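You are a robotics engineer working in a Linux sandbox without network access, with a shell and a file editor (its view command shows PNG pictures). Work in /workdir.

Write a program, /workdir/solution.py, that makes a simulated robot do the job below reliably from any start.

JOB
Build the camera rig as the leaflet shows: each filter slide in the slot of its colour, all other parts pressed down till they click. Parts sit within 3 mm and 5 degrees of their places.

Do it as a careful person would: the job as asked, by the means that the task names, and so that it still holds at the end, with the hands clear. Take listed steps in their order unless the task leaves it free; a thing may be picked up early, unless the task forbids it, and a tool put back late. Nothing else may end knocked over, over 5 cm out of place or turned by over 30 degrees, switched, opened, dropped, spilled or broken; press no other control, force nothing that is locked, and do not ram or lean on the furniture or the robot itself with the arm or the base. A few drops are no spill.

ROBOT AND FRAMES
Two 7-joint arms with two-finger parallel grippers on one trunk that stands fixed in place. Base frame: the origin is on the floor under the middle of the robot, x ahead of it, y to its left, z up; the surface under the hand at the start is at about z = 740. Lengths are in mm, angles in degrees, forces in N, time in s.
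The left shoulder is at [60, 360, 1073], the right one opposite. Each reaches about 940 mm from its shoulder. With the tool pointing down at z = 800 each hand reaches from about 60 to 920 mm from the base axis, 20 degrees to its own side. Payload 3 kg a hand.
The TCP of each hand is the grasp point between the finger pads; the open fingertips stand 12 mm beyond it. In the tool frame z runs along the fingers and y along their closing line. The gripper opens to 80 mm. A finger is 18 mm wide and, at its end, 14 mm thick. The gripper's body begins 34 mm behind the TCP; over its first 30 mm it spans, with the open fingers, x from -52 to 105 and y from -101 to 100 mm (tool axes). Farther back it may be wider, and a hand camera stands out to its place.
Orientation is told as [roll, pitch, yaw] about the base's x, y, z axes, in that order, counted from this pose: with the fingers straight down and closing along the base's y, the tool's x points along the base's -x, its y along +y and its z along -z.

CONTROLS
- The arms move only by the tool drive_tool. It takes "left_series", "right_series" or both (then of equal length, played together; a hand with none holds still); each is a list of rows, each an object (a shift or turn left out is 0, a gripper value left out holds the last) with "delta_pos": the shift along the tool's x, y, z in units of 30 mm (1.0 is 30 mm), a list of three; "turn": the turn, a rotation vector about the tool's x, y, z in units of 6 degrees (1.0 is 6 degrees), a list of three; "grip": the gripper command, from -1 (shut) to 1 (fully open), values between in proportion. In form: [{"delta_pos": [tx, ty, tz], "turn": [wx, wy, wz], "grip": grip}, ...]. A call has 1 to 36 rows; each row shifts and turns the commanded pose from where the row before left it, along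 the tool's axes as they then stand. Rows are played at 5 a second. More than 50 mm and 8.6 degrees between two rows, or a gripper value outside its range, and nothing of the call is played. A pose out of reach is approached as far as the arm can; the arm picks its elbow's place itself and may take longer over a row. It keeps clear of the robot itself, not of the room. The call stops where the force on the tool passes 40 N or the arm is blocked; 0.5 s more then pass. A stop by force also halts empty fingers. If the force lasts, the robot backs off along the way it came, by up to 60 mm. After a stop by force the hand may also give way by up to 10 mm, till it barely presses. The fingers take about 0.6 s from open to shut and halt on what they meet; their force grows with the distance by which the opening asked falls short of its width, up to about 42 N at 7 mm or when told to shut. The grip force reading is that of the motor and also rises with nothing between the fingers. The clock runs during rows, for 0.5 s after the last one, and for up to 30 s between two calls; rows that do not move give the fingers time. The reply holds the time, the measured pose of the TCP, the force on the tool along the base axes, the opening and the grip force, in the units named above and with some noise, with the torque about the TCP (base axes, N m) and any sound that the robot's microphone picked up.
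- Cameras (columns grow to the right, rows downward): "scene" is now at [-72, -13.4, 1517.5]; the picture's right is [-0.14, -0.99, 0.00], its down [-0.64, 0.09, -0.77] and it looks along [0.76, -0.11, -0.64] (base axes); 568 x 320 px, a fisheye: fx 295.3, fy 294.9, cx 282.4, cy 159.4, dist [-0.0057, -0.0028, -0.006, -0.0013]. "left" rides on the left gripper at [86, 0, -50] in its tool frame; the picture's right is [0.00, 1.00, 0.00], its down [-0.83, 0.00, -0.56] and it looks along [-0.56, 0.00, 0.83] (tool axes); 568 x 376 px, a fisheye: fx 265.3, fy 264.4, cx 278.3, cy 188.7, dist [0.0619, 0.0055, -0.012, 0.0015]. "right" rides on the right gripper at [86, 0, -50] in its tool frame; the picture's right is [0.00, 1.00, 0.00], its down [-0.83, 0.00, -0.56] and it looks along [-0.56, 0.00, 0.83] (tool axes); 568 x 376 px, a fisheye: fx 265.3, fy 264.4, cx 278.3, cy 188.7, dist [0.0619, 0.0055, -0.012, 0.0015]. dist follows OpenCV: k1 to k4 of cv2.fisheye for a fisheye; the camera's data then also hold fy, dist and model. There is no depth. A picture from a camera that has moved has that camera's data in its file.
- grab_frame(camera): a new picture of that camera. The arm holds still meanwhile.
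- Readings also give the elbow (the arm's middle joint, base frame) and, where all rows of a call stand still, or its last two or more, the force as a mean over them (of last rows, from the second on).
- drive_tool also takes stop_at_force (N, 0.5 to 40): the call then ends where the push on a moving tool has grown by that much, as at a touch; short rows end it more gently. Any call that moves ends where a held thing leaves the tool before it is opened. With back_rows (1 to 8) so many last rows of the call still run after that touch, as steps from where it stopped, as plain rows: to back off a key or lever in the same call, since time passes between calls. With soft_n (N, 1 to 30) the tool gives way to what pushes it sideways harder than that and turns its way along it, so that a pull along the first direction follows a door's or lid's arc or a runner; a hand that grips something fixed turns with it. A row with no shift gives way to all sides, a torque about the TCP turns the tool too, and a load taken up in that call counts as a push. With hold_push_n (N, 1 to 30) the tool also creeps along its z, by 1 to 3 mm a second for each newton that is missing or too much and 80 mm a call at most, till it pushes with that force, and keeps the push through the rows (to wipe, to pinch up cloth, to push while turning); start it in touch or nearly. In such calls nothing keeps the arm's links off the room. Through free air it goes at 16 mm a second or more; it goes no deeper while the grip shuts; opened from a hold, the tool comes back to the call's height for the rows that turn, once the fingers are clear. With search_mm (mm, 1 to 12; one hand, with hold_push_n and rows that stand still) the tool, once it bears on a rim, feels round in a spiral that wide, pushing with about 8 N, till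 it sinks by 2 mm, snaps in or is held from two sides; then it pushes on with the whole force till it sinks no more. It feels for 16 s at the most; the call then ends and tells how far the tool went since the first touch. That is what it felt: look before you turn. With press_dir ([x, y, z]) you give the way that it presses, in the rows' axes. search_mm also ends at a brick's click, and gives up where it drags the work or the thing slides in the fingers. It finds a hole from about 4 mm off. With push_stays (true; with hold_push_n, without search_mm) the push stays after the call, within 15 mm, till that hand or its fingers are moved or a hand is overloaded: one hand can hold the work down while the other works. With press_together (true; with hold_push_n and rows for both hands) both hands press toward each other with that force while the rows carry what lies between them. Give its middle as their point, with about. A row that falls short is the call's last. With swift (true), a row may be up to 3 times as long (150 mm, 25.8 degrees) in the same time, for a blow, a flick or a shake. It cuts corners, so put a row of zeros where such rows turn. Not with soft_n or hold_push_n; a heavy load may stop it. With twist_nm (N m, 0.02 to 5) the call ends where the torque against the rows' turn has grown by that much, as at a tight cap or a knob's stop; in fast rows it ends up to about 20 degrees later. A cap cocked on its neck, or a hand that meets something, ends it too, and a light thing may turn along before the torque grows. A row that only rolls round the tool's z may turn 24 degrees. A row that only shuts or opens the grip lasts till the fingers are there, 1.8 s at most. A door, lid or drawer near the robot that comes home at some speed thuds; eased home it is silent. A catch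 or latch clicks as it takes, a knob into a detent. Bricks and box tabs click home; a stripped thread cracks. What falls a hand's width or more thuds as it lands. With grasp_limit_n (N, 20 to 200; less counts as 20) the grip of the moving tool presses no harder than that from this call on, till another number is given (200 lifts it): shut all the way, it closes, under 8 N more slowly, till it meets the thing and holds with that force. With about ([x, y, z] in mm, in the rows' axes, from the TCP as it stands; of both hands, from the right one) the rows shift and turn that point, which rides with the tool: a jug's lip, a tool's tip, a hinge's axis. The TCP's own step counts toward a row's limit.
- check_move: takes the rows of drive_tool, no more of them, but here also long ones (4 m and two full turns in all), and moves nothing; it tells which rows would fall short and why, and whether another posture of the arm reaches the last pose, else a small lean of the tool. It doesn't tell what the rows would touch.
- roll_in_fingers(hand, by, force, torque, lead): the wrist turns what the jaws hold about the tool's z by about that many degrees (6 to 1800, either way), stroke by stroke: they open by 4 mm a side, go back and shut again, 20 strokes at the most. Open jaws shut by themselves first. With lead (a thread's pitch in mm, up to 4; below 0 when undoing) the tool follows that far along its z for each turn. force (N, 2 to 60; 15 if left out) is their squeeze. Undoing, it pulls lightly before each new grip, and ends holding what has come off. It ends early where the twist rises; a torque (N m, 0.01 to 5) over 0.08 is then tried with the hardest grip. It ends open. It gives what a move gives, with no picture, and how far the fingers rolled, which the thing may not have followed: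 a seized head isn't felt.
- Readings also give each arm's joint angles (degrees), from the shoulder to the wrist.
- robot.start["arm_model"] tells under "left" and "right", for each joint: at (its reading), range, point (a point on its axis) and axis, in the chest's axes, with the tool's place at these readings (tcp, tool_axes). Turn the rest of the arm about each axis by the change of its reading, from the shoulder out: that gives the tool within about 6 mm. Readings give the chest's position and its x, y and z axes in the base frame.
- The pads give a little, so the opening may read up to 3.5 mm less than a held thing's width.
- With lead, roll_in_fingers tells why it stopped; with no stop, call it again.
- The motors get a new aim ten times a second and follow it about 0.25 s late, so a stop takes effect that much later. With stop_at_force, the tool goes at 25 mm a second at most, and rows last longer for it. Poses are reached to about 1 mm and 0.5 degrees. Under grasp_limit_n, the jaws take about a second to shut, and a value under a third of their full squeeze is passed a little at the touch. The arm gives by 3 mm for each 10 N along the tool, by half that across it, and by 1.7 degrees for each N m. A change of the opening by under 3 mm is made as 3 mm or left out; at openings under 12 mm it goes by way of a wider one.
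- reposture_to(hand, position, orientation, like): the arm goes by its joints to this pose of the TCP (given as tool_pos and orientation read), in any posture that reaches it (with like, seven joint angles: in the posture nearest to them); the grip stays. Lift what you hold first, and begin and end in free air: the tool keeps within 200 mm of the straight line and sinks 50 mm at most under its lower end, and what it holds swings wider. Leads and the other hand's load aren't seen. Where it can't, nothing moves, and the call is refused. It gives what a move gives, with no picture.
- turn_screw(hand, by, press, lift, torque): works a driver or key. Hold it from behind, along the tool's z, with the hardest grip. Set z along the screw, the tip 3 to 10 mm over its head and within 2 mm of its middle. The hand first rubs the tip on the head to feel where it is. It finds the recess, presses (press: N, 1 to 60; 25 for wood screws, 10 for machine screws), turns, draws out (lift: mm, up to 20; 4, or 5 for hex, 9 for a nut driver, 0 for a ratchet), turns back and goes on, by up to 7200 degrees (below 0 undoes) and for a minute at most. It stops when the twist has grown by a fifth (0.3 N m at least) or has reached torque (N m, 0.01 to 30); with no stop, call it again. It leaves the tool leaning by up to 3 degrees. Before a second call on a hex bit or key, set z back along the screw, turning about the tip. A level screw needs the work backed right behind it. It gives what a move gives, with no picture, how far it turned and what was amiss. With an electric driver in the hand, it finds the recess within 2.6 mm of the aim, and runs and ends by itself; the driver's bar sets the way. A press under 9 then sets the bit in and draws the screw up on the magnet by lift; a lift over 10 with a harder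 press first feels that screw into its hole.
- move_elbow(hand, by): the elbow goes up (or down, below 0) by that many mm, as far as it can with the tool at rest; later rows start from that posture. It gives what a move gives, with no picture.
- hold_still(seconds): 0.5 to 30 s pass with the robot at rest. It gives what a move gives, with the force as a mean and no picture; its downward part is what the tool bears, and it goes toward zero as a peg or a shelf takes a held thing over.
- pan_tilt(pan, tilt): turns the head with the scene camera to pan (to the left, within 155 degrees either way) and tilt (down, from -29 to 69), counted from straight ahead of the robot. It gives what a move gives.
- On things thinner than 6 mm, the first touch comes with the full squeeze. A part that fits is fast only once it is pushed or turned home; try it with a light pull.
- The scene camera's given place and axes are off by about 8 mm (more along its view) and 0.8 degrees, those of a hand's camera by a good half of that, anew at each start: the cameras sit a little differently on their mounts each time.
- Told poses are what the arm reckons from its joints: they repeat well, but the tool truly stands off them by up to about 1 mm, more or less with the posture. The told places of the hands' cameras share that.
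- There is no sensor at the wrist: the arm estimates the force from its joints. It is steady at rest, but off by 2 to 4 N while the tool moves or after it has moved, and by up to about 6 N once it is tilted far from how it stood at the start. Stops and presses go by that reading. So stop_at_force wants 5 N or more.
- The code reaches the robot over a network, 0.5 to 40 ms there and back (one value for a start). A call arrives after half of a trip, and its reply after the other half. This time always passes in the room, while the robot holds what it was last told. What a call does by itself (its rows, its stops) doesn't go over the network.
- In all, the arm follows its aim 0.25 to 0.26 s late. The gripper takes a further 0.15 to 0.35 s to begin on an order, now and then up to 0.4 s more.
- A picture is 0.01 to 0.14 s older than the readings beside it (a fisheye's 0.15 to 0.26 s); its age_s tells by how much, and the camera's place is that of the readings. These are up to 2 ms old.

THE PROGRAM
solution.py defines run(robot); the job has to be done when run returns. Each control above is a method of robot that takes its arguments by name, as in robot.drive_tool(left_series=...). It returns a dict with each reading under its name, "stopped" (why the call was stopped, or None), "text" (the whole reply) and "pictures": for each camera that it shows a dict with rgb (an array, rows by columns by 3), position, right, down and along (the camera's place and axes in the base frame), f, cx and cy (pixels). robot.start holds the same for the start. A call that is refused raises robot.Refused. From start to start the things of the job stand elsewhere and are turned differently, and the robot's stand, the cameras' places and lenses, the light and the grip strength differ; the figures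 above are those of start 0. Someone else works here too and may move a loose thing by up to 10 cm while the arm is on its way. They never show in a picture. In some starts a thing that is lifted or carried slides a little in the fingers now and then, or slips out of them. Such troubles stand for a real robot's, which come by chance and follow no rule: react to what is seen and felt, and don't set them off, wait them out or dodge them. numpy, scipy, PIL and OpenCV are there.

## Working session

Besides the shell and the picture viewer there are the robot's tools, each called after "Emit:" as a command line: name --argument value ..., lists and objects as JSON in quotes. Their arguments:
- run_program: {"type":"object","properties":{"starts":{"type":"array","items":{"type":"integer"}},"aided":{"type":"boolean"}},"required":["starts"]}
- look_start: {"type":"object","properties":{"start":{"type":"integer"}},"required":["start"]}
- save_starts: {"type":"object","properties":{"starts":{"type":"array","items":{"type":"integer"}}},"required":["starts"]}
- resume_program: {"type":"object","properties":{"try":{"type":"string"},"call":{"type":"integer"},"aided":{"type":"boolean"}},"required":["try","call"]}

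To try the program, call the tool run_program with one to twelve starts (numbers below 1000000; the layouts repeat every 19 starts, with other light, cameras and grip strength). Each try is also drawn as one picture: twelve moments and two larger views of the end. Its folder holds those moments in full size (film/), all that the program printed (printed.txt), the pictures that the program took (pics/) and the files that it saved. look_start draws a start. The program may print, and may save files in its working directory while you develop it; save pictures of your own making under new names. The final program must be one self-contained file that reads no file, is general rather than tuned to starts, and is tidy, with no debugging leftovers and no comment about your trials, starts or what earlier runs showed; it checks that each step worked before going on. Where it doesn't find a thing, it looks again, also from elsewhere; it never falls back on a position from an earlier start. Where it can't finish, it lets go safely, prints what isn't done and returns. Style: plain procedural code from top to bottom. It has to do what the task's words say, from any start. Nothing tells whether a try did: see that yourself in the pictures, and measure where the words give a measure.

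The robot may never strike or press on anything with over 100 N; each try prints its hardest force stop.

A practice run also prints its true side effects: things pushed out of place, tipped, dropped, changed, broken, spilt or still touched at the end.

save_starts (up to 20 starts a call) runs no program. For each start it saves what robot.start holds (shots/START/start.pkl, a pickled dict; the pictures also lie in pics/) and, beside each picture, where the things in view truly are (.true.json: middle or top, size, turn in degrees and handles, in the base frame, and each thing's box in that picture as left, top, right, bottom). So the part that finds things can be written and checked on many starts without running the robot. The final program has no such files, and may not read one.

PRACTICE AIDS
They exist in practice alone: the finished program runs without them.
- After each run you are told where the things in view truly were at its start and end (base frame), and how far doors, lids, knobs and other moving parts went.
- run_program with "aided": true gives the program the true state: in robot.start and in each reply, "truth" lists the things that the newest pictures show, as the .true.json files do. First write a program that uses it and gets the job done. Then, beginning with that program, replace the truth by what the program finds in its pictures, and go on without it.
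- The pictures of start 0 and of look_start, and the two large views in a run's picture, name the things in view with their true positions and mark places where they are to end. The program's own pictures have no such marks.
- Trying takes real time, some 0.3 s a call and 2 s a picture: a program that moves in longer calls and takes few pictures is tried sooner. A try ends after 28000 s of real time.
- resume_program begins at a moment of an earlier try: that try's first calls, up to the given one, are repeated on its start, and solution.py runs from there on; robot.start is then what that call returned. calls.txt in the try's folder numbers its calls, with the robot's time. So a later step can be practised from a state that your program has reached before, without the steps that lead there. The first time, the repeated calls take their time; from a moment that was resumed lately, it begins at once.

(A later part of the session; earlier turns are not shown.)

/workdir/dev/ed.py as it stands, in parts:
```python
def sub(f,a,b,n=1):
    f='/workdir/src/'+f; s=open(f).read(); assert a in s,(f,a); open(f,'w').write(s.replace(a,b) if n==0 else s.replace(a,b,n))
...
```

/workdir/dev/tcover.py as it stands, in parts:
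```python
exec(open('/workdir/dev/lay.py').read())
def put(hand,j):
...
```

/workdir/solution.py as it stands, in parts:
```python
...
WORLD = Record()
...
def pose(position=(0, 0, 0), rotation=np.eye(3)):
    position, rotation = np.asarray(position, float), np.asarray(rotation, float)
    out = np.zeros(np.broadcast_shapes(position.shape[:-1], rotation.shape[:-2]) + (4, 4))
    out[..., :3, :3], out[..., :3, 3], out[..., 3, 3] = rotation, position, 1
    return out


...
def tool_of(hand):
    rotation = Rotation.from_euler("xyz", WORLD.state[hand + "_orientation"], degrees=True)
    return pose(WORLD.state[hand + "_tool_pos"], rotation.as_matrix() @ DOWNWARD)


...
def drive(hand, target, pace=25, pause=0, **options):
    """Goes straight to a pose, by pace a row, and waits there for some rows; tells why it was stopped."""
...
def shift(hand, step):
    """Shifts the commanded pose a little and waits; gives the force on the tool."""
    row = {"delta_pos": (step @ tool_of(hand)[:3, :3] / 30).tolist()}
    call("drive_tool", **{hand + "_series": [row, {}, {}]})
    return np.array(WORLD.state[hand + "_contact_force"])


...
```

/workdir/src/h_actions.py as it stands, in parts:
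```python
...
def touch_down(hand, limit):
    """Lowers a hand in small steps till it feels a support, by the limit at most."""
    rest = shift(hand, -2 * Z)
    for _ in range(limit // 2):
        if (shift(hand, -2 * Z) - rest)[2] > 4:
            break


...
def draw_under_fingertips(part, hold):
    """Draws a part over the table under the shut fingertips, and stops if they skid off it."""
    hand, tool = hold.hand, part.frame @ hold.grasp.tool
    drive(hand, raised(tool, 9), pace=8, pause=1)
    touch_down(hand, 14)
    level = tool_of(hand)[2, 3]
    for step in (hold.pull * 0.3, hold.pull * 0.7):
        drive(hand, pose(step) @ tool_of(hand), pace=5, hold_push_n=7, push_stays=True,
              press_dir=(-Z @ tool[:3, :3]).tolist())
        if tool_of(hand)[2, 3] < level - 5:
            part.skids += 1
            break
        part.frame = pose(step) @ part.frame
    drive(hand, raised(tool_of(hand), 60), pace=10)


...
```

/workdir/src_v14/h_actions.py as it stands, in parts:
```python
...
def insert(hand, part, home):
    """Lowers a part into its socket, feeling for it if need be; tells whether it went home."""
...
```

```bash
cd /workdir; for s in 123 122 34 46 70 56; do echo "== $s"; grep -n -E ">> (draw|fetch|put_down)|hold_push|LOST|REFUSED|MOVED|Setback|POSTURE" runs/042_start$s/log.txt | cut -c1-260; done
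```

```text
== 123
13:   #74 t127 >> fetch handle
15:   #80 t140 >> draw_under_fingertips handle
23:   #89 t153 left drive_tool {'hold_push_n': 7, 'push_stays': True}  pos [873.8 297.9 787.5] F [ 0.2 -1.8  2.5] T [21. -7. 33.] w 0.0 g 32 | 
24:   #90 t158 left drive_tool {'hold_push_n': 7, 'push_stays': True}  pos [775.3 297.7 765.4] F [-0.7 -0.4  2.7] T [27.  0. -2.] w 0.0 g 32 | 
27:   #96 MOVED carrying handle [937.0, 315.0, 756.0] -115.0 90 -> [938.0, 316.0, 756.0] -111.0 90
31:   #109 t185 >> fetch handle
33:   #111 t192 >> draw_under_fingertips handle
42:   #121 t206 left drive_tool {'hold_push_n': 7, 'push_stays': True}  pos [876.6 297.3 784.7] F [-0.1 -0.6  1.6] T [ 6. -3. -8.] w 0.0 g 32 | 
43:   #122 t211 left drive_tool {'hold_push_n': 7, 'push_stays': True}  pos [779.7 298.1 764.7] F [ 1.8 -0.8  7.2] T [43. 53. -3.] w 0.0 g 33 | 
46:   #128 MOVED block battery [676.0, 344.0, 758.0] -112.0 90 -> [644.0, 345.0, 758.0] -114.0 90
47:   #128 MOVED carrying handle [938.0, 316.0, 756.0] -111.0 90 -> [932.0, 318.0, 756.0] -109.0 90
51:   #142 t239 >> fetch handle
53:   #148 t253 >> draw_in_pinch handle
172:   #349 POSTURE [ 16.9   3.    1.9 141.7  49.2  45.8  10. ] [ 28.9   2.9 -10.1 141.7  49.6  46.3   9.4]
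173:   #350 POSTURE [ 21.   -1.3   7.2 141.7  68.1  46.1 -22.2] [ 43.4  -1.4 -15.2 141.8  67.5  45.9 -22. ]
184:   #379 REFUSED it found no way there; nothing moved right [-31.3 -43.7  85.7 132.6 -25.4  74.3  46.1] -> [-32.4 -48.5 111.5 121.4 -29.   67.1  85.7] other [  7.6  17.8  17.6 108.5   7.4  63.7  47.8]
308:   #541 POSTURE [ -1.3  -4.3  11.2 118.2   5.7  64.9 -52.7] [-11.1  -4.6  20.6 118.3   6.6  65.  -53.2]
320:   #564 REFUSED it found no way there; nothing moved left [  8.6  -3.4  -4.4 164.  -55.3 -20.9  -6.2] -> [ 34.   11.8  13.3 130.3 -49.2  13.9 -39. ] other [-54.6 -37.   32.4 140.6  19.7  72.9 -33.8]
== 122
3:   #52 POSTURE [-17.1  -3.7  20.7 119.3   6.   64.8 -58. ] [-28.1  -4.2  31.4 119.3   6.8  64.9 -58.5]
13:   #67 POSTURE [ 24.3  -1.9 -11.  136.9  10.7  41.9 -17.9] [ 11.1  -1.8   2.3 136.7  11.1  42.1 -18.1]
22:   #86 t144 LOST in drive_tool [array([507.7, 309.2, 846.1]), array([ 430.2, -467.8, 1119.6])] []
23:Setback: the camera has left the fingers.
84:   #184 POSTURE [-13.5   0.1  28.6 138.7   0.7  36.  -59.5] [-21.8   0.1  36.8 138.7   1.   36.2 -60.2]
112:   #225 POSTURE [ -8.5  -1.7  15.  143.5  -4.5  32.2  19.9] [ -0.5  -1.7   7.  143.7  -4.9  31.9  20.2]
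113:   #226 POSTURE [ -8.5  -1.8  12.2 143.7   5.5  31.9 -21.1] [  7.5  -1.7  -3.8 143.7   4.3  32.  -19.9]
114:   #227 POSTURE [ -8.6  -1.7   9.5 143.5  14.6  32.5 -60.9] [ 15.4  -1.7 -14.6 143.6  13.4  32.1 -60. ]
126:   #243 POSTURE [ -1.9   2.4  24.9 144.4  99.6  27.4 -87.2] [ 12.    2.3  10.8 144.4  99.7  28.1 -86.8]
168:   #310 POSTURE [  9.9  -3.1 -27.8 144.3   5.6  36.2 -98. ] [ 18.1  -3.3 -36.1 144.2   4.8  36.2 -97.4]
169:   #311 POSTURE [  11.     1.   -26.5  141.     0.8   38.3 -131.8] [  29.6    1.4  -45.   140.9    1.5   38.3 -132. ]
216:   #370 POSTURE [ -2.7  -1.9 -12.7 140.9 -14.7  36.5  69. ] [-14.5  -1.9  -0.8 140.9 -14.3  36.5  69. ]
218:   #375 POSTURE [ -3.6  -2.  -17.6 140.8   3.8  36.7 -22.4] [-17.4  -1.9  -3.7 140.9   4.6  36.5 -22.8]
219:   #376 POSTURE [ -3.9  -2.1 -20.2 141.   13.5  36.2 -68.4] [-24.8  -1.9   0.8 140.9  14.3  36.5 -69. ]
340:   #571 POSTURE [ 83.1  -0.4 -41.9 145.5 134.9  21.3  57.3] [ 96.4  -0.4 -55.2 145.4 134.9  21.2  57. ]
== 34
13:   #76 t126 >> fetch monitor
21:   #88 t141 >> put_down monitor
32:   #102 POSTURE [ -15.     0.8   34.6  139.3  -18.1   45.  -123.8] [ -23.     1.1   42.6  139.1  -18.5   45.3 -123.6]
35:   #115 POSTURE [ -5.8   1.5  24.3 138.   12.7  35.2 -62.5] [  3.7   1.5  14.8 137.9  13.1  35.3 -63. ]
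36:   #118 POSTURE [ -2.8   1.6  24.6 138.    3.5  35.4 -20.2] [-13.2   1.9  34.9 137.9   2.6  35.4 -19.6]
37:   #120 POSTURE [-15.6   2.2  43.8 137.5 -16.5  36.1  65.3] [-27.9   2.6  56.  137.7 -17.4  35.9  66. ]
300:   #513 REFUSED it found no way there; nothing moved right [  0.4  26.1  32.9 117.7 -43.3  -1.7 -13.3] -> [ -8.5  16.5  29.  124.6 -93.4 -11.3 -38.9] other [-54.7 -37.1  32.4 140.7  19.7  72.7 -34. ]
301:   #516 REFUSED it found no way there; nothing moved right [ -1.6  25.2  36.7 129.3 -80.3 -17.4 -46.2] -> [  -7.2   18.8   34.   133.8 -113.2  -23.   -63.3] other [-54.7 -37.1  32.4 140.7  19.7  72.7 -34. ]
302:   #518 REFUSED it found no way there; nothing moved right [-13.3  28.1  26.8 107.5 -95.5  -4.1 -54. ] -> [ -17.3    6.8   25.3  131.8 -141.6  -20.7  -66. ] other [-54.7 -37.   32.4 140.7  19.7  72.7 -33.9]
303:   #519 REFUSED it found no way there; nothing moved right [-13.3  28.1  26.8 107.5 -95.5  -4.1 -54. ] -> [ -34.9   10.    26.8  122.8 -121.7  -23.   -73.1] other [-54.7 -37.   32.4 140.7  19.7  72.7 -33.9]
304:Setback: the right arm is refused its way.
307:   #520 REFUSED it found no way there; nothing moved right [-13.3  28.1  26.8 107.5 -95.5  -4.1 -54. ] -> [ -27.6   18.8   24.8  122.8 -126.3  -11.   -62.6] other [-54.7 -37.   32.4 140.7  19.7  72.7 -33.9]
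308:   #521 REFUSED it found no way there; nothing moved right [-13.3  28.1  26.8 107.5 -95.5  -4.1 -54. ] -> [   0.9   17.6   24.2  124.8 -119.9  -23.   -59.5] other [-54.7 -37.   32.4 140.7  19.7  72.7 -33.9]
309:   #522 REFUSED it found no way there; nothing moved right [-13.3  28.1  26.8 107.5 -95.5  -4.1 -54. ] -> [  -4.6   -0.7   30.   147.3 -134.5  -23.   -54.8] other [-54.7 -37.   32.4 140.7  19.7  72.7 -33.9]
310:   #523 POSTURE [ -23.2   20.4   18.4  116.8 -115.3  -13.4  -59.5] [ -23.7   21.1   19.9  114.3 -124.8  -13.5  -49.6]
355:   #599 POSTURE [-31.1   1.6  67.8 146.1  12.5  54.  -18.5] [-39.7   2.7  76.2 146.1  11.3  53.7 -17.3]
== 46
3:   #50 POSTURE [-17.7  -4.1  20.8 120.3   6.   64.1 -57.6] [-28.5  -4.5  31.4 120.3   6.7  64.3 -58.2]
21:   #82 t138 LOST in drive_tool [array([508.5, 309.3, 844.5]), array([ 430.1, -468.1, 1120.3])] []
22:Setback: the camera has left the fingers.
76:   #174 MOVED block battery [458.0, 2.0, 758.0] -17.0 90 -> [401.0, -19.0, 758.0] -15.0 90
78:Setback: the battery is not where it was.
119:   #242 POSTURE [-23.1  -2.1  29.7 143.8  -3.   31.6  19. ] [ -5.7  -1.8  12.2 143.7  -4.1  31.8  19.9]
120:   #243 POSTURE [ -1.3  -1.7   5.  143.5   4.9  32.2 -20.3] [ 12.5  -1.8  -8.9 143.6   4.3  31.9 -20. ]
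129:   #257 t370 LOST in drive_tool [array([ 430.2,  467.9, 1119.1]), array([ 591.9, -291.4,  852.7])] []
130:Setback: the matte box has left the fingers.
132:   #260 POSTURE [ -4.   -2.9  12.6 145.5 -11.6  30.2  49. ] [-14.3  -3.   23.  145.5 -10.3  29.9  48. ]
134:   #264 POSTURE [ -3.2  -2.9   8.3 145.6   0.8  30.   -0.7] [-11.3  -2.9  16.5 145.5   1.6  30.1  -1.1]
184:   #335 POSTURE [ -4.4  -1.   17.6 117.3  -7.1  59.3  15.3] [-13.7  -1.1  26.8 117.3  -6.9  59.4  15.2]
237:   #414 POSTURE [ -7.3  -2.9 -11.1 142.5  -5.9  34.3  21.2] [  1.4  -3.  -19.9 142.4  -6.5  34.3  21.5]
241:   #419 POSTURE [ 20.5   1.7 -42.2 138.3   7.1  37.2 -98. ] [ 12.4   1.4 -34.1 138.5   6.6  36.9 -97.4]
311:   #521 POSTURE [ 31.1   1.4  -1.9 143.4  77.1  42.5 -33.2] [ 13.4   1.3  16.  143.4  76.9  41.9 -33.2]
== 70
3:   #52 POSTURE [-18.2  -2.9  19.6 117.9   6.1  65.  -57.7] [-29.1  -3.4  30.1 118.    6.9  64.9 -58.3]
14:   #77 t129 >> fetch matte box
16:   #79 t143 >> draw_in_pinch matte box
27:   #111 t196 >> fetch monitor
29:   #114 t207 >> draw_under_fingertips monitor
36:   #122 t218 right drive_tool {'hold_push_n': 7, 'push_stays': True}  pos [877.6 -82.4 781.6] F [3.6 0.9 6.7] T [32.  3.  3.] w 0.0 g 28 | 
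37:   #123 t220 right drive_tool {'hold_push_n': 7, 'push_stays': True}  pos [ 836.3 -107.4  781.8] F [4.8 1.9 7.4] T [34. 10.  2.] w 0.0 g 28 | 
40:   #132 MOVED field monitor [869.0, -93.0, 751.0] -64.0 94 -> [810.0, -127.0, 751.0] -64.0 94
43:   #142 POSTURE [-19.9  -3.3  10.9 143.8   5.3  34.6 -21.9] [-11.8  -3.3   2.7 143.9   4.8  34.3 -21.6]
44:   #144 POSTURE [ -7.2  -3.2   5.  143.8 -14.4  34.3  65.4] [  4.5  -3.3  -6.8 143.8 -15.1  34.4  66. ]
53:   #156 t271 LOST in drive_tool [array([572.4, 440.9, 844.3]), array([ 430.8, -467.5, 1120. ])] []
54:Setback: the camera has left the fingers.
68:   #179 POSTURE [ 49.1   0.5 -30.4 147.5  94.4  39.4 -38.5] [ 59.2   0.6 -40.5 147.5  95.2  39.6 -39. ]
79:   #200 t337 LOST in reposture_to [array([ 430.2,  467.7, 1120.2]), array([580.9,  65.1, 906.8])] []
80:Setback: the camera has left the fingers.
84:   #210 POSTURE [ -4.7   2.4  29.8 132.5  -5.8  39.7  17.2] [  3.7   2.3  21.4 132.4  -5.   39.9  16.7]
85:   #211 POSTURE [ -8.   -1.   27.1 138.7   5.2  36.8 -23.5] [  7.1  -0.9  11.9 138.6   4.7  36.8 -23.2]
98:Setback: the camera has shifted in the fingers.
== 56
30:   #108 POSTURE [ -14.7   -0.1   28.4  127.2   38.8   46.6 -125.4] [ -24.8   -0.    38.4  127.2   38.9   46.8 -125.6]
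71:   #174 POSTURE [   6.8    3.7    5.   127.1   47.2   63.1 -123.1] [  15.2    3.7   -3.5  127.    47.7   63.5 -123. ]
113:   #236 POSTURE [  5.9   0.5   7.1 145.3  -1.1  32.4 -16.8] [ 14.3   0.6  -1.3 145.2  -0.6  32.4 -17.4]
119:   #246 t360 LOST in drive_tool [array([ 429.8,  467.9, 1119.4]), array([ 521.5, -232.5,  851.8])] []
120:Setback: the matte box has left the fingers.
141:   #285 POSTURE [ 17.9  -3.1 -25.5 140.8  71.6  73.5  41.3] [  7.6  -2.9 -15.2 140.7  71.9  73.7  41.3]
```

```bash
cd /workdir; sed -n 10,70p runs/042_start123/log.txt | cut -c1-220; sed -n 27,42p runs/042_start70/log.txt | cut -c1-220
```

```text
   #65 find battery True 1.71/1.68/1.65 16 places [675.7 343.7 758.5] err [-0.3 -0.3  0.5] tilt 90
   #65 t85 >> locate handle
   #74 find handle True 1.34/1.34/1.13 1 places [937.3 315.6 756.6] err [0.3 0.6 0.6] tilt 90
   #74 t127 >> fetch handle
   #80 t140 left drive_tool {} grip pos [860.5 297.9 861.6] F [-1.9 -0.2  1.4] T [  5. -27. -11.] w 0.0 g 33 | 
   #80 t140 >> draw_under_fingertips handle
   #82 t144 left drive_tool {}  pos [915.  298.2 797.8] F [-1.9 -0.6  3.7] T [  0. -15.  19.] w 0.0 g 32 | 
   #83 t146 left drive_tool {}  pos [916.1 297.8 796.3] F [-1.6 -0.1  3.4] T [-1. -6. 16.] w 0.0 g 32 | 
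   #84 t147 left drive_tool {}  pos [915.8 297.8 794.1] F [-1.7  0.3  3.7] T [-5. -9. 10.] w 0.0 g 32 | 
   #85 t148 left drive_tool {}  pos [916.1 297.9 792.2] F [-1.3 -0.5  3.6] T [ 8. -5. 23.] w 0.0 g 32 | 
   #86 t149 left drive_tool {}  pos [916.  297.4 790.7] F [-1.8 -0.9  5.3] T [-1. -3. 15.] w 0.0 g 32 | 
   #87 t150 left drive_tool {}  pos [915.9 297.9 789.4] F [-1.6 -0.7  6.5] T [ 7. -7. 17.] w 0.0 g 33 | 
   #88 t151 left drive_tool {}  pos [916.  297.9 789.2] F [-2.7 -0.7  9.5] T [10. -6. 17.] w 0.0 g 32 | 
   #89 t153 left drive_tool {'hold_push_n': 7, 'push_stays': True}  pos [873.8 297.9 787.5] F [ 0.2 -1.8  2.5] T [21. -7. 33.] w 0.0 g 32 | 
   #90 t158 left drive_tool {'hold_push_n': 7, 'push_stays': True}  pos [775.3 297.7 765.4] F [-0.7 -0.4  2.7] T [27.  0. -2.] w 0.0 g 32 | 
   #91 t160 >> locate handle
   #94 t165 left drive_tool {} grip pos [879.  335.7 913.8] F [-1.  -0.6  1.6] T [ 11. -25.  15.] w 79.9 g 0 | 
   #96 MOVED carrying handle [937.0, 315.0, 756.0] -115.0 90 -> [938.0, 316.0, 756.0] -111.0 90
   #100 find handle True 1.40/1.11/0.87 1 places [937.8 315.9 756.7] err [-0.2 -0.1  0.7] tilt 90
   #100 t171 >> locate handle
   #109 find handle True 1.40/1.40/1.12 1 places [937.1 316.  756.8] err [-0.9 -0.   0.8] tilt 90
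   #109 t185 >> fetch handle
   #111 t192 left drive_tool {} grip pos [882.4 307.4 871.9] F [-1.4 -0.9  2.2] T [ 23. -21.   6.] w 0.0 g 32 | 
   #111 t192 >> draw_under_fingertips handle
   #113 t196 left drive_tool {}  pos [919.1 297.4 798.5] F [-1.2 -0.4  3.8] T [ 22. -10.   3.] w 0.0 g 32 | 
   #114 t197 left drive_tool {}  pos [919.2 297.3 796.2] F [-1.7 -1.2  3.3] T [ 26. -22.   6.] w 0.0 g 33 | 
   #115 t198 left drive_tool {}  pos [919.1 297.5 794.2] F [-1.3 -0.8  2.6] T [ 25. -25.   9.] w 0.0 g 32 | 
   #116 t200 left drive_tool {}  pos [919.2 297.3 792.3] F [-1.3 -0.1  2.7] T [ 15. -18.   3.] w 0.0 g 32 | 
   #117 t201 left drive_tool {}  pos [919.1 296.9 790.6] F [-1.6 -1.6  4.5] T [ 10. -17.   3.] w 0.0 g 33 | 
   #118 t202 left drive_tool {}  pos [919.1 297.  788.9] F [-1.6 -0.9  4.4] T [ 15. -15.   1.] w 0.0 g 32 | 
   #119 t203 left drive_tool {}  pos [919.3 297.  788.9] F [-2.2 -0.8  6.6] T [ 14. -14.  -1.] w 0.0 g 32 | 
   #120 t204 left drive_tool {}  pos [919.6 297.1 788.9] F [-3.  -1.   9.3] T [ 14. -12.  -2.] w 0.0 g 33 | 
   #121 t206 left drive_tool {'hold_push_n': 7, 'push_stays': True}  pos [876.6 297.3 784.7] F [-0.1 -0.6  1.6] T [ 6. -3. -8.] w 0.0 g 32 | 
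   #122 t211 left drive_tool {'hold_push_n': 7, 'push_stays': True}  pos [779.7 298.1 764.7] F [ 1.8 -0.8  7.2] T [43. 53. -3.] w 0.0 g 33 | 
   #123 t213 >> locate handle
   #126 t218 left drive_tool {} grip pos [879.7 336.8 913.9] F [-0.8 -1.5  0.5] T [ 10. -13.   1.] w 79.9 g 0 | 
   #128 MOVED block battery [676.0, 344.0, 758.0] -112.0 90 -> [644.0, 345.0, 758.0] -114.0 90
   #128 MOVED carrying handle [938.0, 316.0, 756.0] -111.0 90 -> [932.0, 318.0, 756.0] -109.0 90
   #133 find handle True 1.38/1.10/0.22 1 places [931.7 318.5 757.1] err [-0.3  0.5  1.1] tilt 90
   #133 t225 >> locate handle
   #142 find handle True 1.43/1.43/1.13 1 places [931.7 318.4 756.7] err [-0.3  0.4  0.7] tilt 90
   #142 t239 >> fetch handle
   #148 t253 left drive_tool {} grip pos [858.2 322.2 858.4] F [-1.  -1.1  2.5] T [23. -9. 13.] w 59.8 g 0 | 
   #148 t253 >> draw_in_pinch handle
   #150 track l handle 0.66/0.64 W122 d [-0.3  0.9  0.1] [-0.   0.  -0.7] err [-0.5  1.3  0.8] tilt 90
   #152 track l handle 0.52/0.55 W134 d [-0.1  0.4  0.3] [-0.2  0.8  0.2] err [-0.7  1.7  1.1] tilt 90
   #153 t258 left drive_tool {'stop_at_force': 10}  pos [896.4 303.9 781.8] F [-1.  -0.8  3.8] T [21.  4. -7.] w 59.8 g 0 | 
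   #154 t259 left drive_tool {} grip pos [896.8 303.8 781.3] F [-0.3 -0.4  3.4] T [18.  7. -3.] w 37.4 g 42 | 
   #158 t269 left drive_tool {} grip pos [757.2 303.6 781.8] F [-0.3 -0.3  2.8] T [17. -3.  7.] w 60.2 g 0 | 
   #160 t272 >> locate handle
   #165 t280 left drive_tool {} grip pos [776.8 340.3 914.2] F [-0.4 -1.9  1.3] T [ 29. -13.   4.] w 79.9 g 0 | 
   #172 find handle True 1.47/1.47/1.10 1 places [792.8 318.9 757.2] err [-0.2 -0.1  1.2] tilt 90
   #172 t288 >> locate camera
   #182 find camera True 1.63/1.63/1.35 1 places [505.4 234.6 769.1] err [ 0.4 -0.4  1.1] tilt 90
   route camera 20 cost 10.2 left [43. 17. 36.] o80 c2.7 -> right [ 0.  0. 58.] o78 c1.4 tilt 15
   #182 t302 >> pick_up camera
   #184 t308 left drive_tool {} grip pos [505.  276.1 872.7] F [-1.6 -0.6  1.3] T [ 14. -36.  26.] w 79.9 g 0 | 
   #186 track l camera 0.82/0.82 W180 d [0.5 1.  0. ] [ 0.  -0.  -0.1] err [1.  0.6 1.1] tilt 90
   #188 track l camera 0.70/0.71 W172 d [ 0.3 -0.   0. ] [ 0.  -0.1  0.1] err [1.3 0.6 1.1] tilt 90
   #189 t313 left drive_tool {'stop_at_force': 10}  pos [504.5 254.4 786. ] F [-0.5 -0.6  2.3] T [ 18. -33.   8.] w 79.9 g 0 | 
   #190 t314 left drive_tool {} grip pos [504.1 254.6 786. ] F [ 0.2 -0.9  1.8] T [15. -8.  7.] w 71.7 g 42 | 
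   #111 t196 >> fetch monitor
   #114 t207 right drive_tool {} grip pos [841.3 -87.6 851.3] F [ 1.8  0.2 -2.3] T [26. -5. 21.] w 0.0 g 28 | 
   #114 t207 >> draw_under_fingertips monitor
   #116 t211 right drive_tool {}  pos [894.7 -73.5 787.4] F [ 0.5  0.3 -2. ] T [11. -3. 23.] w 0.0 g 28 | 
   #117 t212 right drive_tool {}  pos [894.7 -73.5 785.2] F [ 1.3  0.  -0.4] T [ 9. 10. 27.] w 0.0 g 28 | 
   #118 t213 right drive_tool {}  pos [894.6 -73.5 783.6] F [ 1.4 -1.1 -1.2] T [21.  6. 31.] w 0.0 g 27 | 
   #119 t214 right drive_tool {}  pos [894.9 -73.4 781.6] F [ 2.  -0.5 -0.7] T [16. 11. 31.] w 0.0 g 28 | 
   #120 t215 right drive_tool {}  pos [895.1 -73.3 781.5] F [ 0.9 -1.1  1.6] T [16. 13. 31.] w 0.0 g 27 | 
   #121 t216 right drive_tool {}  pos [895.4 -73.  781.6] F [ 0.8 -0.5  4.1] T [10.  6. 24.] w 0.0 g 28 | 
   #122 t218 right drive_tool {'hold_push_n': 7, 'push_stays': True}  pos [877.6 -82.4 781.6] F [3.6 0.9 6.7] T [32.  3.  3.] w 0.0 g 28 | 
   #123 t220 right drive_tool {'hold_push_n': 7, 'push_stays': True}  pos [ 836.3 -107.4  781.8] F [4.8 1.9 7.4] T [34. 10.  2.] w 0.0 g 28 | 
   #124 t222 >> locate monitor
   #130 t232 right drive_tool {} grip pos [ 782.4 -117.6  909.6] F [-0.8 -1.3 -0.6] T [ 17. -16.  15.] w 80.1 g 0 | 
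   #132 MOVED field monitor [869.0, -93.0, 751.0] -64.0 94 -> [810.0, -127.0, 751.0] -64.0 94
   #136 find monitor True 1.54/1.54/1.36 1 places [ 809.9 -126.7  750.6] err [-0.1  0.3 -0.4] tilt 94
   #136 t238 >> locate camera
```

```bash
cd /workdir; python3 - <<'E'
import sys; sys.path.insert(0,'/workdir/dev')
from ed import *
sub('h_actions.py','''    """Lowers a hand in small steps till it feels a support, by the limit at most."""
    rest = shift(hand, -2 * Z)
    for _ in range(limit // 2):
        if (shift(hand, -2 * Z) - rest)[2] > 4:
            break
''','''    """Lowers a hand in small steps till it feels a support, by the limit at most; gives the force in free air."""
    rest = shift(hand, -2 * Z)
    for _ in range(limit // 2):
        if (shift(hand, -2 * Z) - rest)[2] > 4:
            break
    return rest
''')
sub('h_actions.py','''    touch_down(hand, 14)
    level = tool_of(hand)[2, 3]
    for step in (hold.pull * 0.3, hold.pull * 0.7):
        drive(hand, pose(step) @ tool_of(hand), pace=5, hold_push_n=7, push_stays=True,
              press_dir=(-Z @ tool[:3, :3]).tolist())
        if tool_of(hand)[2, 3] < level - 5:
            part.skids += 1
            break
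        part.frame = pose(step) @ part.frame
''','''    rest = float(touch_down(hand, 14)[2])
    level, step = tool_of(hand)[2, 3], pose(hold.pull / 3)
    for _ in range(3):
        drive(hand, step @ tool_of(hand), pace=5, hold_push_n=max(rest + 8, 2), push_stays=True,
              press_dir=(-Z @ tool[:3, :3]).tolist())
        if tool_of(hand)[2, 3] < level - 5 or WORLD.state[hand + "_contact_force"][2] < rest + 2:
            part.skids += 1
            break
        part.frame = step @ part.frame
''')
E
awk 'length>120' src/*.py; cat src/*.py > solution.py; python3 -m py_compile solution.py; python3 -m pyflakes solution.py 2>&1 | head; md5sum solution.py; cp solution.py final_043.py; rm -rf src_v43; cp -r src src_v43
```

```text
python3.13: No module named pyflakes
c7877c618d226f0afb42367982488c87  solution.py
```

Emit:
run_program --starts '[154,155,156,157,158,159,160,161,162,163,164,165]'

```text
start 154: the program ran to its end; ended at 813 s after 595 calls; force stops 0; side effects: none; picture: runs/043_start154/film.png
truly, at the start (base frame, mm): camera table stand middle [545.0, -84.0, 764.0], turned 86.0 degrees; orange filter slide middle [575.0, -430.0, 794.0], turned -83.0 degrees; blue filter slide middle [570.0, -382.0, 794.0], turned -83.0 degrees; box camera middle [468.0, 176.0, 768.0], turned 13.0 degrees; block battery middle [827.0, 175.0, 758.0], turned -25.0 degrees; matte box middle [729.0, -127.0, 767.0], turned 112.0 degrees; carrying handle middle [599.0, 190.0, 756.0], turned -85.0 degrees; field monitor middle [815.0, -447.0, 751.0], turned -10.0 degrees; slotted holder middle [572.0, -406.0, 750.0], turned -83.0 degrees; leaflet middle [927.0, -149.0, 873.0], turned -91.0 degrees
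truly, at the end (base frame, mm): camera table stand middle [545.0, -84.0, 764.0], turned 86.0 degrees; orange filter slide middle [552.0, 19.0, 836.0], turned -94.0 degrees; blue filter slide middle [554.0, 38.0, 836.0], turned -94.0 degrees; box camera middle [546.0, -69.0, 821.0], turned 86.0 degrees; block battery middle [539.0, -185.0, 810.0], turned -94.0 degrees; matte box middle [553.0, 37.0, 820.0], turned 86.0 degrees; carrying handle middle [544.0, -104.0, 879.0], turned 86.0 degrees; field monitor middle [546.0, -76.0, 934.0], turned 86.0 degrees; slotted holder middle [572.0, -406.0, 750.0], turned -83.0 degrees
Setback: the battery is not where it was.
The rig is built.

start 155: the program ran to its end; ended at 1016 s after 723 calls; force stops 0; side effects: none; picture: runs/043_start155/film.png
truly, at the start (base frame, mm): camera table stand middle [606.0, 27.0, 764.0], turned 42.0 degrees; orange filter slide middle [592.0, -422.0, 794.0], turned -59.0 degrees; blue filter slide middle [568.0, -381.0, 794.0], turned -59.0 degrees; box camera middle [523.0, 316.0, 768.0], turned 54.0 degrees; block battery middle [687.0, 386.0, 758.0], turned 48.0 degrees; matte box middle [475.0, -269.0, 767.0], turned -78.0 degrees; carrying handle middle [675.0, 233.0, 756.0], turned -154.0 degrees; field monitor middle [651.0, -179.0, 751.0], turned 5.0 degrees; slotted holder middle [580.0, -402.0, 750.0], turned -59.0 degrees; leaflet middle [917.0, -25.0, 873.0], turned -91.0 degrees
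truly, at the end (base frame, mm): camera table stand middle [606.0, 27.0, 764.0], turned 42.0 degrees; orange filter slide middle [682.0, 95.0, 836.0], turned 42.0 degrees; blue filter slide middle [697.0, 108.0, 836.0], turned -138.0 degrees; box camera middle [617.0, 37.0, 821.0], turned 42.0 degrees; block battery middle [530.0, -41.0, 810.0], turned -139.0 degrees; matte box middle [695.0, 107.0, 820.0], turned 42.0 degrees; carrying handle middle [591.0, 14.0, 879.0], turned 42.0 degrees; field monitor middle [612.0, 32.0, 934.0], turned 42.0 degrees; slotted holder middle [580.0, -402.0, 750.0], turned -59.0 degrees
Setback: the camera has left the fingers.
Setback: the matte box is not where it was.
Setback: the blue slide has left the fingers.
Setback: the handle has left the fingers.
The rig is built.

start 156: the program ran to its end; ended at 876 s after 632 calls; force stops 0; side effects: none; picture: runs/043_start156/film.png
truly, at the start (base frame, mm): camera table stand middle [616.0, -195.0, 764.0], turned -171.0 degrees; orange filter slide middle [623.0, -547.0, 794.0], turned -77.0 degrees; blue filter slide middle [612.0, -500.0, 794.0], turned -77.0 degrees; box camera middle [630.0, 153.0, 768.0], turned -155.0 degrees; block battery middle [781.0, 312.0, 758.0], turned -42.0 degrees; matte box middle [557.0, -365.0, 767.0], turned -135.0 degrees; carrying handle middle [638.0, -18.0, 756.0], turned 43.0 degrees; field monitor middle [882.0, -313.0, 751.0], turned -100.0 degrees; slotted holder middle [618.0, -524.0, 750.0], turned -77.0 degrees
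truly, at the end (base frame, mm): camera table stand middle [616.0, -195.0, 764.0], turned -171.0 degrees; orange filter slide middle [514.0, -211.0, 836.0], turned 9.0 degrees; blue filter slide middle [495.0, -214.0, 836.0], turned 9.0 degrees; box camera middle [601.0, -198.0, 821.0], turned -171.0 degrees; block battery middle [716.0, -180.0, 810.0], turned -172.0 degrees; matte box middle [497.0, -214.0, 820.0], turned -171.0 degrees; carrying handle middle [635.0, -192.0, 879.0], turned -171.0 degrees; field monitor middle [608.0, -197.0, 934.0], turned -171.0 degrees; slotted holder middle [618.0, -524.0, 750.0], turned -77.0 degrees
Setback: the monitor has left the fingers.
The rig is built.

start 157: the program ran to its end; ended at 753 s after 561 calls; force stops 0; side effects: none; picture: runs/043_start157/film.png
truly, at the start (base frame, mm): camera table stand middle [545.0, -57.0, 764.0], turned 174.0 degrees; orange filter slide middle [613.0, -518.0, 794.0], turned -100.0 degrees; blue filter slide middle [621.0, -471.0, 794.0], turned -100.0 degrees; box camera middle [625.0, 269.0, 768.0], turned -162.0 degrees; block battery middle [588.0, 142.0, 758.0], turned 41.0 degrees; matte box middle [461.0, -341.0, 784.0], turned -72.0 degrees; carrying handle middle [719.0, 138.0, 756.0], turned -17.0 degrees; field monitor middle [730.0, -292.0, 751.0], turned -135.0 degrees; slotted holder middle [617.0, -494.0, 750.0], turned -100.0 degrees
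truly, at the end (base frame, mm): camera table stand middle [545.0, -57.0, 764.0], turned 174.0 degrees; orange filter slide middle [443.0, -45.0, 836.0], turned -7.0 degrees; blue filter slide middle [424.0, -43.0, 836.0], turned -6.0 degrees; box camera middle [530.0, -55.0, 821.0], turned 174.0 degrees; block battery middle [646.0, -68.0, 810.0], turned -6.0 degrees; matte box middle [425.0, -44.0, 820.0], turned 174.0 degrees; carrying handle middle [565.0, -59.0, 879.0], turned 174.0 degrees; field monitor middle [537.0, -56.0, 934.0], turned 174.0 degrees; slotted holder middle [616.0, -494.0, 750.0], turned -100.0 degrees
The rig is built.

start 158: the program ran to its end; ended at 804 s after 594 calls; force stops 0; side effects: none; picture: runs/043_start158/film.png
truly, at the start (base frame, mm): camera table stand middle [522.0, 258.0, 764.0], turned -137.0 degrees; orange filter slide middle [675.0, -360.0, 794.0], turned -66.0 degrees; blue filter slide middle [655.0, -316.0, 794.0], turned -66.0 degrees; box camera middle [740.0, 146.0, 768.0], turned 92.0 degrees; block battery middle [619.0, 512.0, 758.0], turned 101.0 degrees; matte box middle [566.0, -46.0, 767.0], turned 57.0 degrees; carrying handle middle [720.0, -45.0, 756.0], turned -139.0 degrees; field monitor middle [725.0, -191.0, 751.0], turned 92.0 degrees; slotted holder middle [665.0, -338.0, 750.0], turned -66.0 degrees
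truly, at the end (base frame, mm): camera table stand middle [522.0, 258.0, 764.0], turned -137.0 degrees; orange filter slide middle [446.0, 189.0, 836.0], turned 43.0 degrees; blue filter slide middle [433.0, 175.0, 836.0], turned 43.0 degrees; box camera middle [511.0, 248.0, 821.0], turned -138.0 degrees; block battery middle [597.0, 327.0, 810.0], turned 43.0 degrees; matte box middle [434.0, 176.0, 820.0], turned -137.0 degrees; carrying handle middle [537.0, 272.0, 879.0], turned -137.0 degrees; field monitor middle [516.0, 253.0, 934.0], turned -137.0 degrees
Setback: the matte box is not where it was.
The rig is built.

start 159: the program ran to its end; ended at 791 s after 586 calls; force stops 0; side effects: none; picture: runs/043_start159/film.png
truly, at the start (base frame, mm): camera table stand middle [531.0, -11.0, 764.0], turned 127.0 degrees; orange filter slide middle [677.0, -411.0, 794.0], turned -85.0 degrees; blue filter slide middle [673.0, -363.0, 794.0], turned -85.0 degrees; box camera middle [560.0, 290.0, 768.0], turned -135.0 degrees; block battery middle [761.0, 213.0, 758.0], turned 171.0 degrees; matte box middle [653.0, -241.0, 767.0], turned -104.0 degrees; carrying handle middle [759.0, 60.0, 756.0], turned -104.0 degrees; field monitor middle [783.0, -187.0, 751.0], turned 147.0 degrees; slotted holder middle [675.0, -387.0, 750.0], turned -85.0 degrees
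truly, at the end (base frame, mm): camera table stand middle [531.0, -10.0, 764.0], turned 127.0 degrees; orange filter slide middle [469.0, 72.0, 837.0], turned -53.0 degrees; blue filter slide middle [458.0, 87.0, 837.0], turned -53.0 degrees; box camera middle [521.0, 1.0, 821.0], turned 128.0 degrees; block battery middle [592.0, -92.0, 810.0], turned 127.0 degrees; matte box middle [458.0, 86.0, 821.0], turned 127.0 degrees; carrying handle middle [543.0, -26.0, 879.0], turned 127.0 degrees; field monitor middle [526.0, -4.0, 934.0], turned 127.0 degrees
The rig is built.

start 160: the program ran to its end; ended at 901 s after 661 calls; force stops 0; side effects: none; picture: runs/043_start160/film.png
truly, at the start (base frame, mm): camera table stand middle [632.0, -9.0, 764.0], turned -91.0 degrees; orange filter slide middle [540.0, -532.0, 794.0], turned -65.0 degrees; blue filter slide middle [520.0, -488.0, 794.0], turned -65.0 degrees; box camera middle [489.0, 312.0, 768.0], turned -15.0 degrees; block battery middle [458.0, 2.0, 758.0], turned -17.0 degrees; matte box middle [569.0, -315.0, 767.0], turned 45.0 degrees; carrying handle middle [758.0, -83.0, 756.0], turned 48.0 degrees; field monitor middle [812.0, -415.0, 751.0], turned 67.0 degrees; slotted holder middle [530.0, -510.0, 750.0], turned -65.0 degrees
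truly, at the end (base frame, mm): camera table stand middle [632.0, -9.0, 764.0], turned -91.0 degrees; orange filter slide middle [629.0, -112.0, 836.0], turned -91.0 degrees; blue filter slide middle [630.0, -130.0, 836.0], turned -91.0 degrees; box camera middle [631.0, -24.0, 821.0], turned -91.0 degrees; block battery middle [634.0, 93.0, 810.0], turned 88.0 degrees; matte box middle [629.0, -130.0, 820.0], turned -91.0 degrees; carrying handle middle [632.0, 11.0, 879.0], turned -91.0 degrees; field monitor middle [631.0, -17.0, 934.0], turned -91.0 degrees; slotted holder middle [529.0, -510.0, 750.0], turned -65.0 degrees
Setback: the matte box is not where it was.
The rig is built.

start 161: the program ran to its end; ended at 920 s after 650 calls; force stops 0; side effects: none; picture: runs/043_start161/film.png
truly, at the start (base frame, mm): camera table stand middle [624.0, -23.0, 764.0], turned 117.0 degrees; orange filter slide middle [792.0, -411.0, 794.0], turned -56.0 degrees; blue filter slide middle [766.0, -371.0, 794.0], turned -56.0 degrees; box camera middle [505.0, 235.0, 768.0], turned 88.0 degrees; block battery middle [676.0, 344.0, 758.0], turned -112.0 degrees; matte box middle [471.0, -313.0, 767.0], turned -170.0 degrees; carrying handle middle [937.0, 315.0, 756.0], turned -115.0 degrees; field monitor middle [761.0, -265.0, 751.0], turned -179.0 degrees; slotted holder middle [779.0, -391.0, 750.0], turned -56.0 degrees
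truly, at the end (base frame, mm): camera table stand middle [624.0, -23.0, 764.0], turned 117.0 degrees; orange filter slide middle [578.0, 68.0, 836.0], turned -63.0 degrees; blue filter slide middle [569.0, 85.0, 836.0], turned -63.0 degrees; box camera middle [617.0, -10.0, 821.0], turned 117.0 degrees; block battery middle [670.0, -115.0, 810.0], turned 117.0 degrees; matte box middle [570.0, 84.0, 820.0], turned 117.0 degrees; carrying handle middle [633.0, -41.0, 879.0], turned 117.0 degrees; field monitor middle [621.0, -16.0, 934.0], turned 117.0 degrees
The rig is built.

start 162: the program ran to its end; ended at 939 s after 673 calls; force stops 0; side effects: none; picture: runs/043_start162/film.png
truly, at the start (base frame, mm): camera table stand middle [523.0, -61.0, 764.0], turned 159.0 degrees; orange filter slide middle [612.0, -598.0, 794.0], turned -98.0 degrees; blue filter slide middle [618.0, -550.0, 794.0], turned -98.0 degrees; box camera middle [722.0, 177.0, 768.0], turned 3.0 degrees; block battery middle [827.0, 65.0, 758.0], turned -2.0 degrees; matte box middle [397.0, -421.0, 767.0], turned -90.0 degrees; carrying handle middle [811.0, 293.0, 756.0], turned 115.0 degrees; field monitor middle [570.0, -283.0, 751.0], turned 39.0 degrees; leaflet middle [820.0, -215.0, 873.0], turned -92.0 degrees; slotted holder middle [615.0, -574.0, 750.0], turned -98.0 degrees
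truly, at the end (base frame, mm): camera table stand middle [523.0, -61.0, 764.0], turned 159.0 degrees; orange filter slide middle [427.0, -24.0, 836.0], turned -21.0 degrees; blue filter slide middle [409.0, -17.0, 836.0], turned -21.0 degrees; box camera middle [509.0, -55.0, 821.0], turned 159.0 degrees; block battery middle [618.0, -98.0, 810.0], turned 159.0 degrees; matte box middle [410.0, -17.0, 820.0], turned 159.0 degrees; carrying handle middle [541.0, -68.0, 879.0], turned 159.0 degrees; field monitor middle [515.0, -58.0, 934.0], turned 159.0 degrees; slotted holder middle [615.0, -574.0, 750.0], turned -98.0 degrees
Setback: the handle has left the fingers.
The rig is built.

start 163: the program ran to its end; ended at 912 s after 583 calls; force stops 0; side effects: none; picture: runs/043_start163/film.png
truly, at the start (base frame, mm): camera table stand middle [643.0, -8.0, 764.0], turned -39.0 degrees; orange filter slide middle [745.0, -396.0, 794.0], turned -88.0 degrees; blue filter slide middle [743.0, -348.0, 794.0], turned -88.0 degrees; box camera middle [530.0, 373.0, 768.0], turned 165.0 degrees; block battery middle [431.0, 98.0, 758.0], turned 131.0 degrees; matte box middle [456.0, -266.0, 767.0], turned -56.0 degrees; carrying handle middle [682.0, 268.0, 756.0], turned 45.0 degrees; field monitor middle [516.0, -518.0, 751.0], turned -100.0 degrees; slotted holder middle [744.0, -372.0, 750.0], turned -88.0 degrees
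truly, at the end (base frame, mm): camera table stand middle [643.0, -8.0, 764.0], turned -39.0 degrees; orange filter slide middle [745.0, -396.0, 794.0], turned -87.0 degrees; blue filter slide middle [823.0, -39.0, 776.0], turned 7.0 degrees; box camera middle [654.0, -17.0, 821.0], turned -39.0 degrees; block battery middle [563.0, 57.0, 810.0], turned 141.0 degrees; matte box middle [736.0, -84.0, 820.0], turned -39.0 degrees; carrying handle middle [682.0, 268.0, 756.0], turned 45.0 degrees; field monitor middle [516.0, -518.0, 751.0], turned -100.0 degrees
Setback: the camera has left the fingers.
Setback: the blue slide has left the fingers.
Setback: no hand gets at the blue slide.
Setback: no hand gets at the blue slide.
Setback: no hand gets at the blue slide.
Setback: no hand gets at the blue slide.
Setback: no hand gets at the blue slide.
Setback: no hand gets at the blue slide.
Setback: no hand gets at the blue slide.
Setback: no hand gets at the blue slide.
Setback: no hand gets at the blue slide.
Setback: no hand gets at the blue slide.
Setback: no hand gets at the blue slide.
Setback: no hand gets at the blue slide.
Setback: no hand gets at the blue slide.
Setback: no hand gets at the blue slide.
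Setback: no hand gets at the blue slide.
Setback: no hand gets at the blue slide.
Setback: no hand gets at the blue slide.
Setback: no hand gets at the blue slide.
Setback: no hand gets at the blue slide.
Setback: no hand gets at the blue slide.
Setback: no hand gets at the blue slide.
Setback: no hand gets at the blue slide.
Setback: no hand gets at the blue slide.
Setback: no hand gets at the blue slide.
Setback: no hand gets at the blue slide.
Setback: no hand gets at the blue slide.
Setback: no hand gets at the blue slide.
Setback: no hand gets at the blue slide.
Not built in: blue slide, orange slide, handle, monitor

start 164: the program ran to its end; ended at 884 s after 641 calls; force stops 0; side effects: none; picture: runs/043_start164/film.png
truly, at the start (base frame, mm): camera table stand middle [529.0, -86.0, 764.0], turned -45.0 degrees; orange filter slide middle [559.0, -439.0, 794.0], turned -78.0 degrees; blue filter slide middle [550.0, -392.0, 794.0], turned -78.0 degrees; box camera middle [604.0, 155.0, 768.0], turned 91.0 degrees; block battery middle [834.0, 295.0, 758.0], turned 66.0 degrees; matte box middle [574.0, -293.0, 784.0], turned -109.0 degrees; carrying handle middle [462.0, 256.0, 756.0], turned -96.0 degrees; field monitor middle [692.0, -433.0, 751.0], turned -3.0 degrees; slotted holder middle [554.0, -415.0, 750.0], turned -78.0 degrees; leaflet middle [843.0, 5.0, 873.0], turned -90.0 degrees
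truly, at the end (base frame, mm): camera table stand middle [529.0, -86.0, 764.0], turned -45.0 degrees; orange filter slide middle [602.0, -157.0, 836.0], turned -45.0 degrees; blue filter slide middle [615.0, -171.0, 836.0], turned -45.0 degrees; box camera middle [540.0, -96.0, 821.0], turned -44.0 degrees; block battery middle [456.0, -14.0, 810.0], turned 135.0 degrees; matte box middle [615.0, -170.0, 820.0], turned -44.0 degrees; carrying handle middle [515.0, -72.0, 879.0], turned -44.0 degrees; field monitor middle [535.0, -91.0, 934.0], turned -44.0 degrees; slotted holder middle [554.0, -415.0, 750.0], turned -78.0 degrees
Setback: the battery cannot be made out in the fingers.
Setback: the battery has left the fingers.
Setback: the matte box is not where it was.
Setback: the handle has left the fingers.
The rig is built.

start 165: the program ran to its end; ended at 1109 s after 769 calls; force stops 0; side effects: none; picture: runs/043_start165/film.png
truly, at the start (base frame, mm): camera table stand middle [667.0, -49.0, 764.0], turned -124.0 degrees; orange filter slide middle [638.0, -313.0, 794.0], turned -87.0 degrees; blue filter slide middle [636.0, -265.0, 794.0], turned -87.0 degrees; box camera middle [562.0, 426.0, 768.0], turned 53.0 degrees; block battery middle [685.0, 232.0, 758.0], turned 23.0 degrees; matte box middle [953.0, -269.0, 767.0], turned 12.0 degrees; carrying handle middle [839.0, 270.0, 756.0], turned -24.0 degrees; field monitor middle [869.0, -93.0, 751.0], turned -64.0 degrees; slotted holder middle [637.0, -289.0, 750.0], turned -87.0 degrees
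truly, at the end (base frame, mm): camera table stand middle [667.0, -49.0, 764.0], turned -124.0 degrees; orange filter slide middle [610.0, -135.0, 836.0], turned -123.0 degrees; blue filter slide middle [600.0, -151.0, 836.0], turned -123.0 degrees; box camera middle [659.0, -62.0, 821.0], turned -123.0 degrees; block battery middle [723.0, 36.0, 810.0], turned 57.0 degrees; matte box middle [600.0, -150.0, 820.0], turned -124.0 degrees; carrying handle middle [678.0, -33.0, 879.0], turned -123.0 degrees; field monitor middle [662.0, -56.0, 934.0], turned -124.0 degrees
Setback: the matte box is not where it was.
Setback: the camera has shifted in the fingers.
The rig is built.
```

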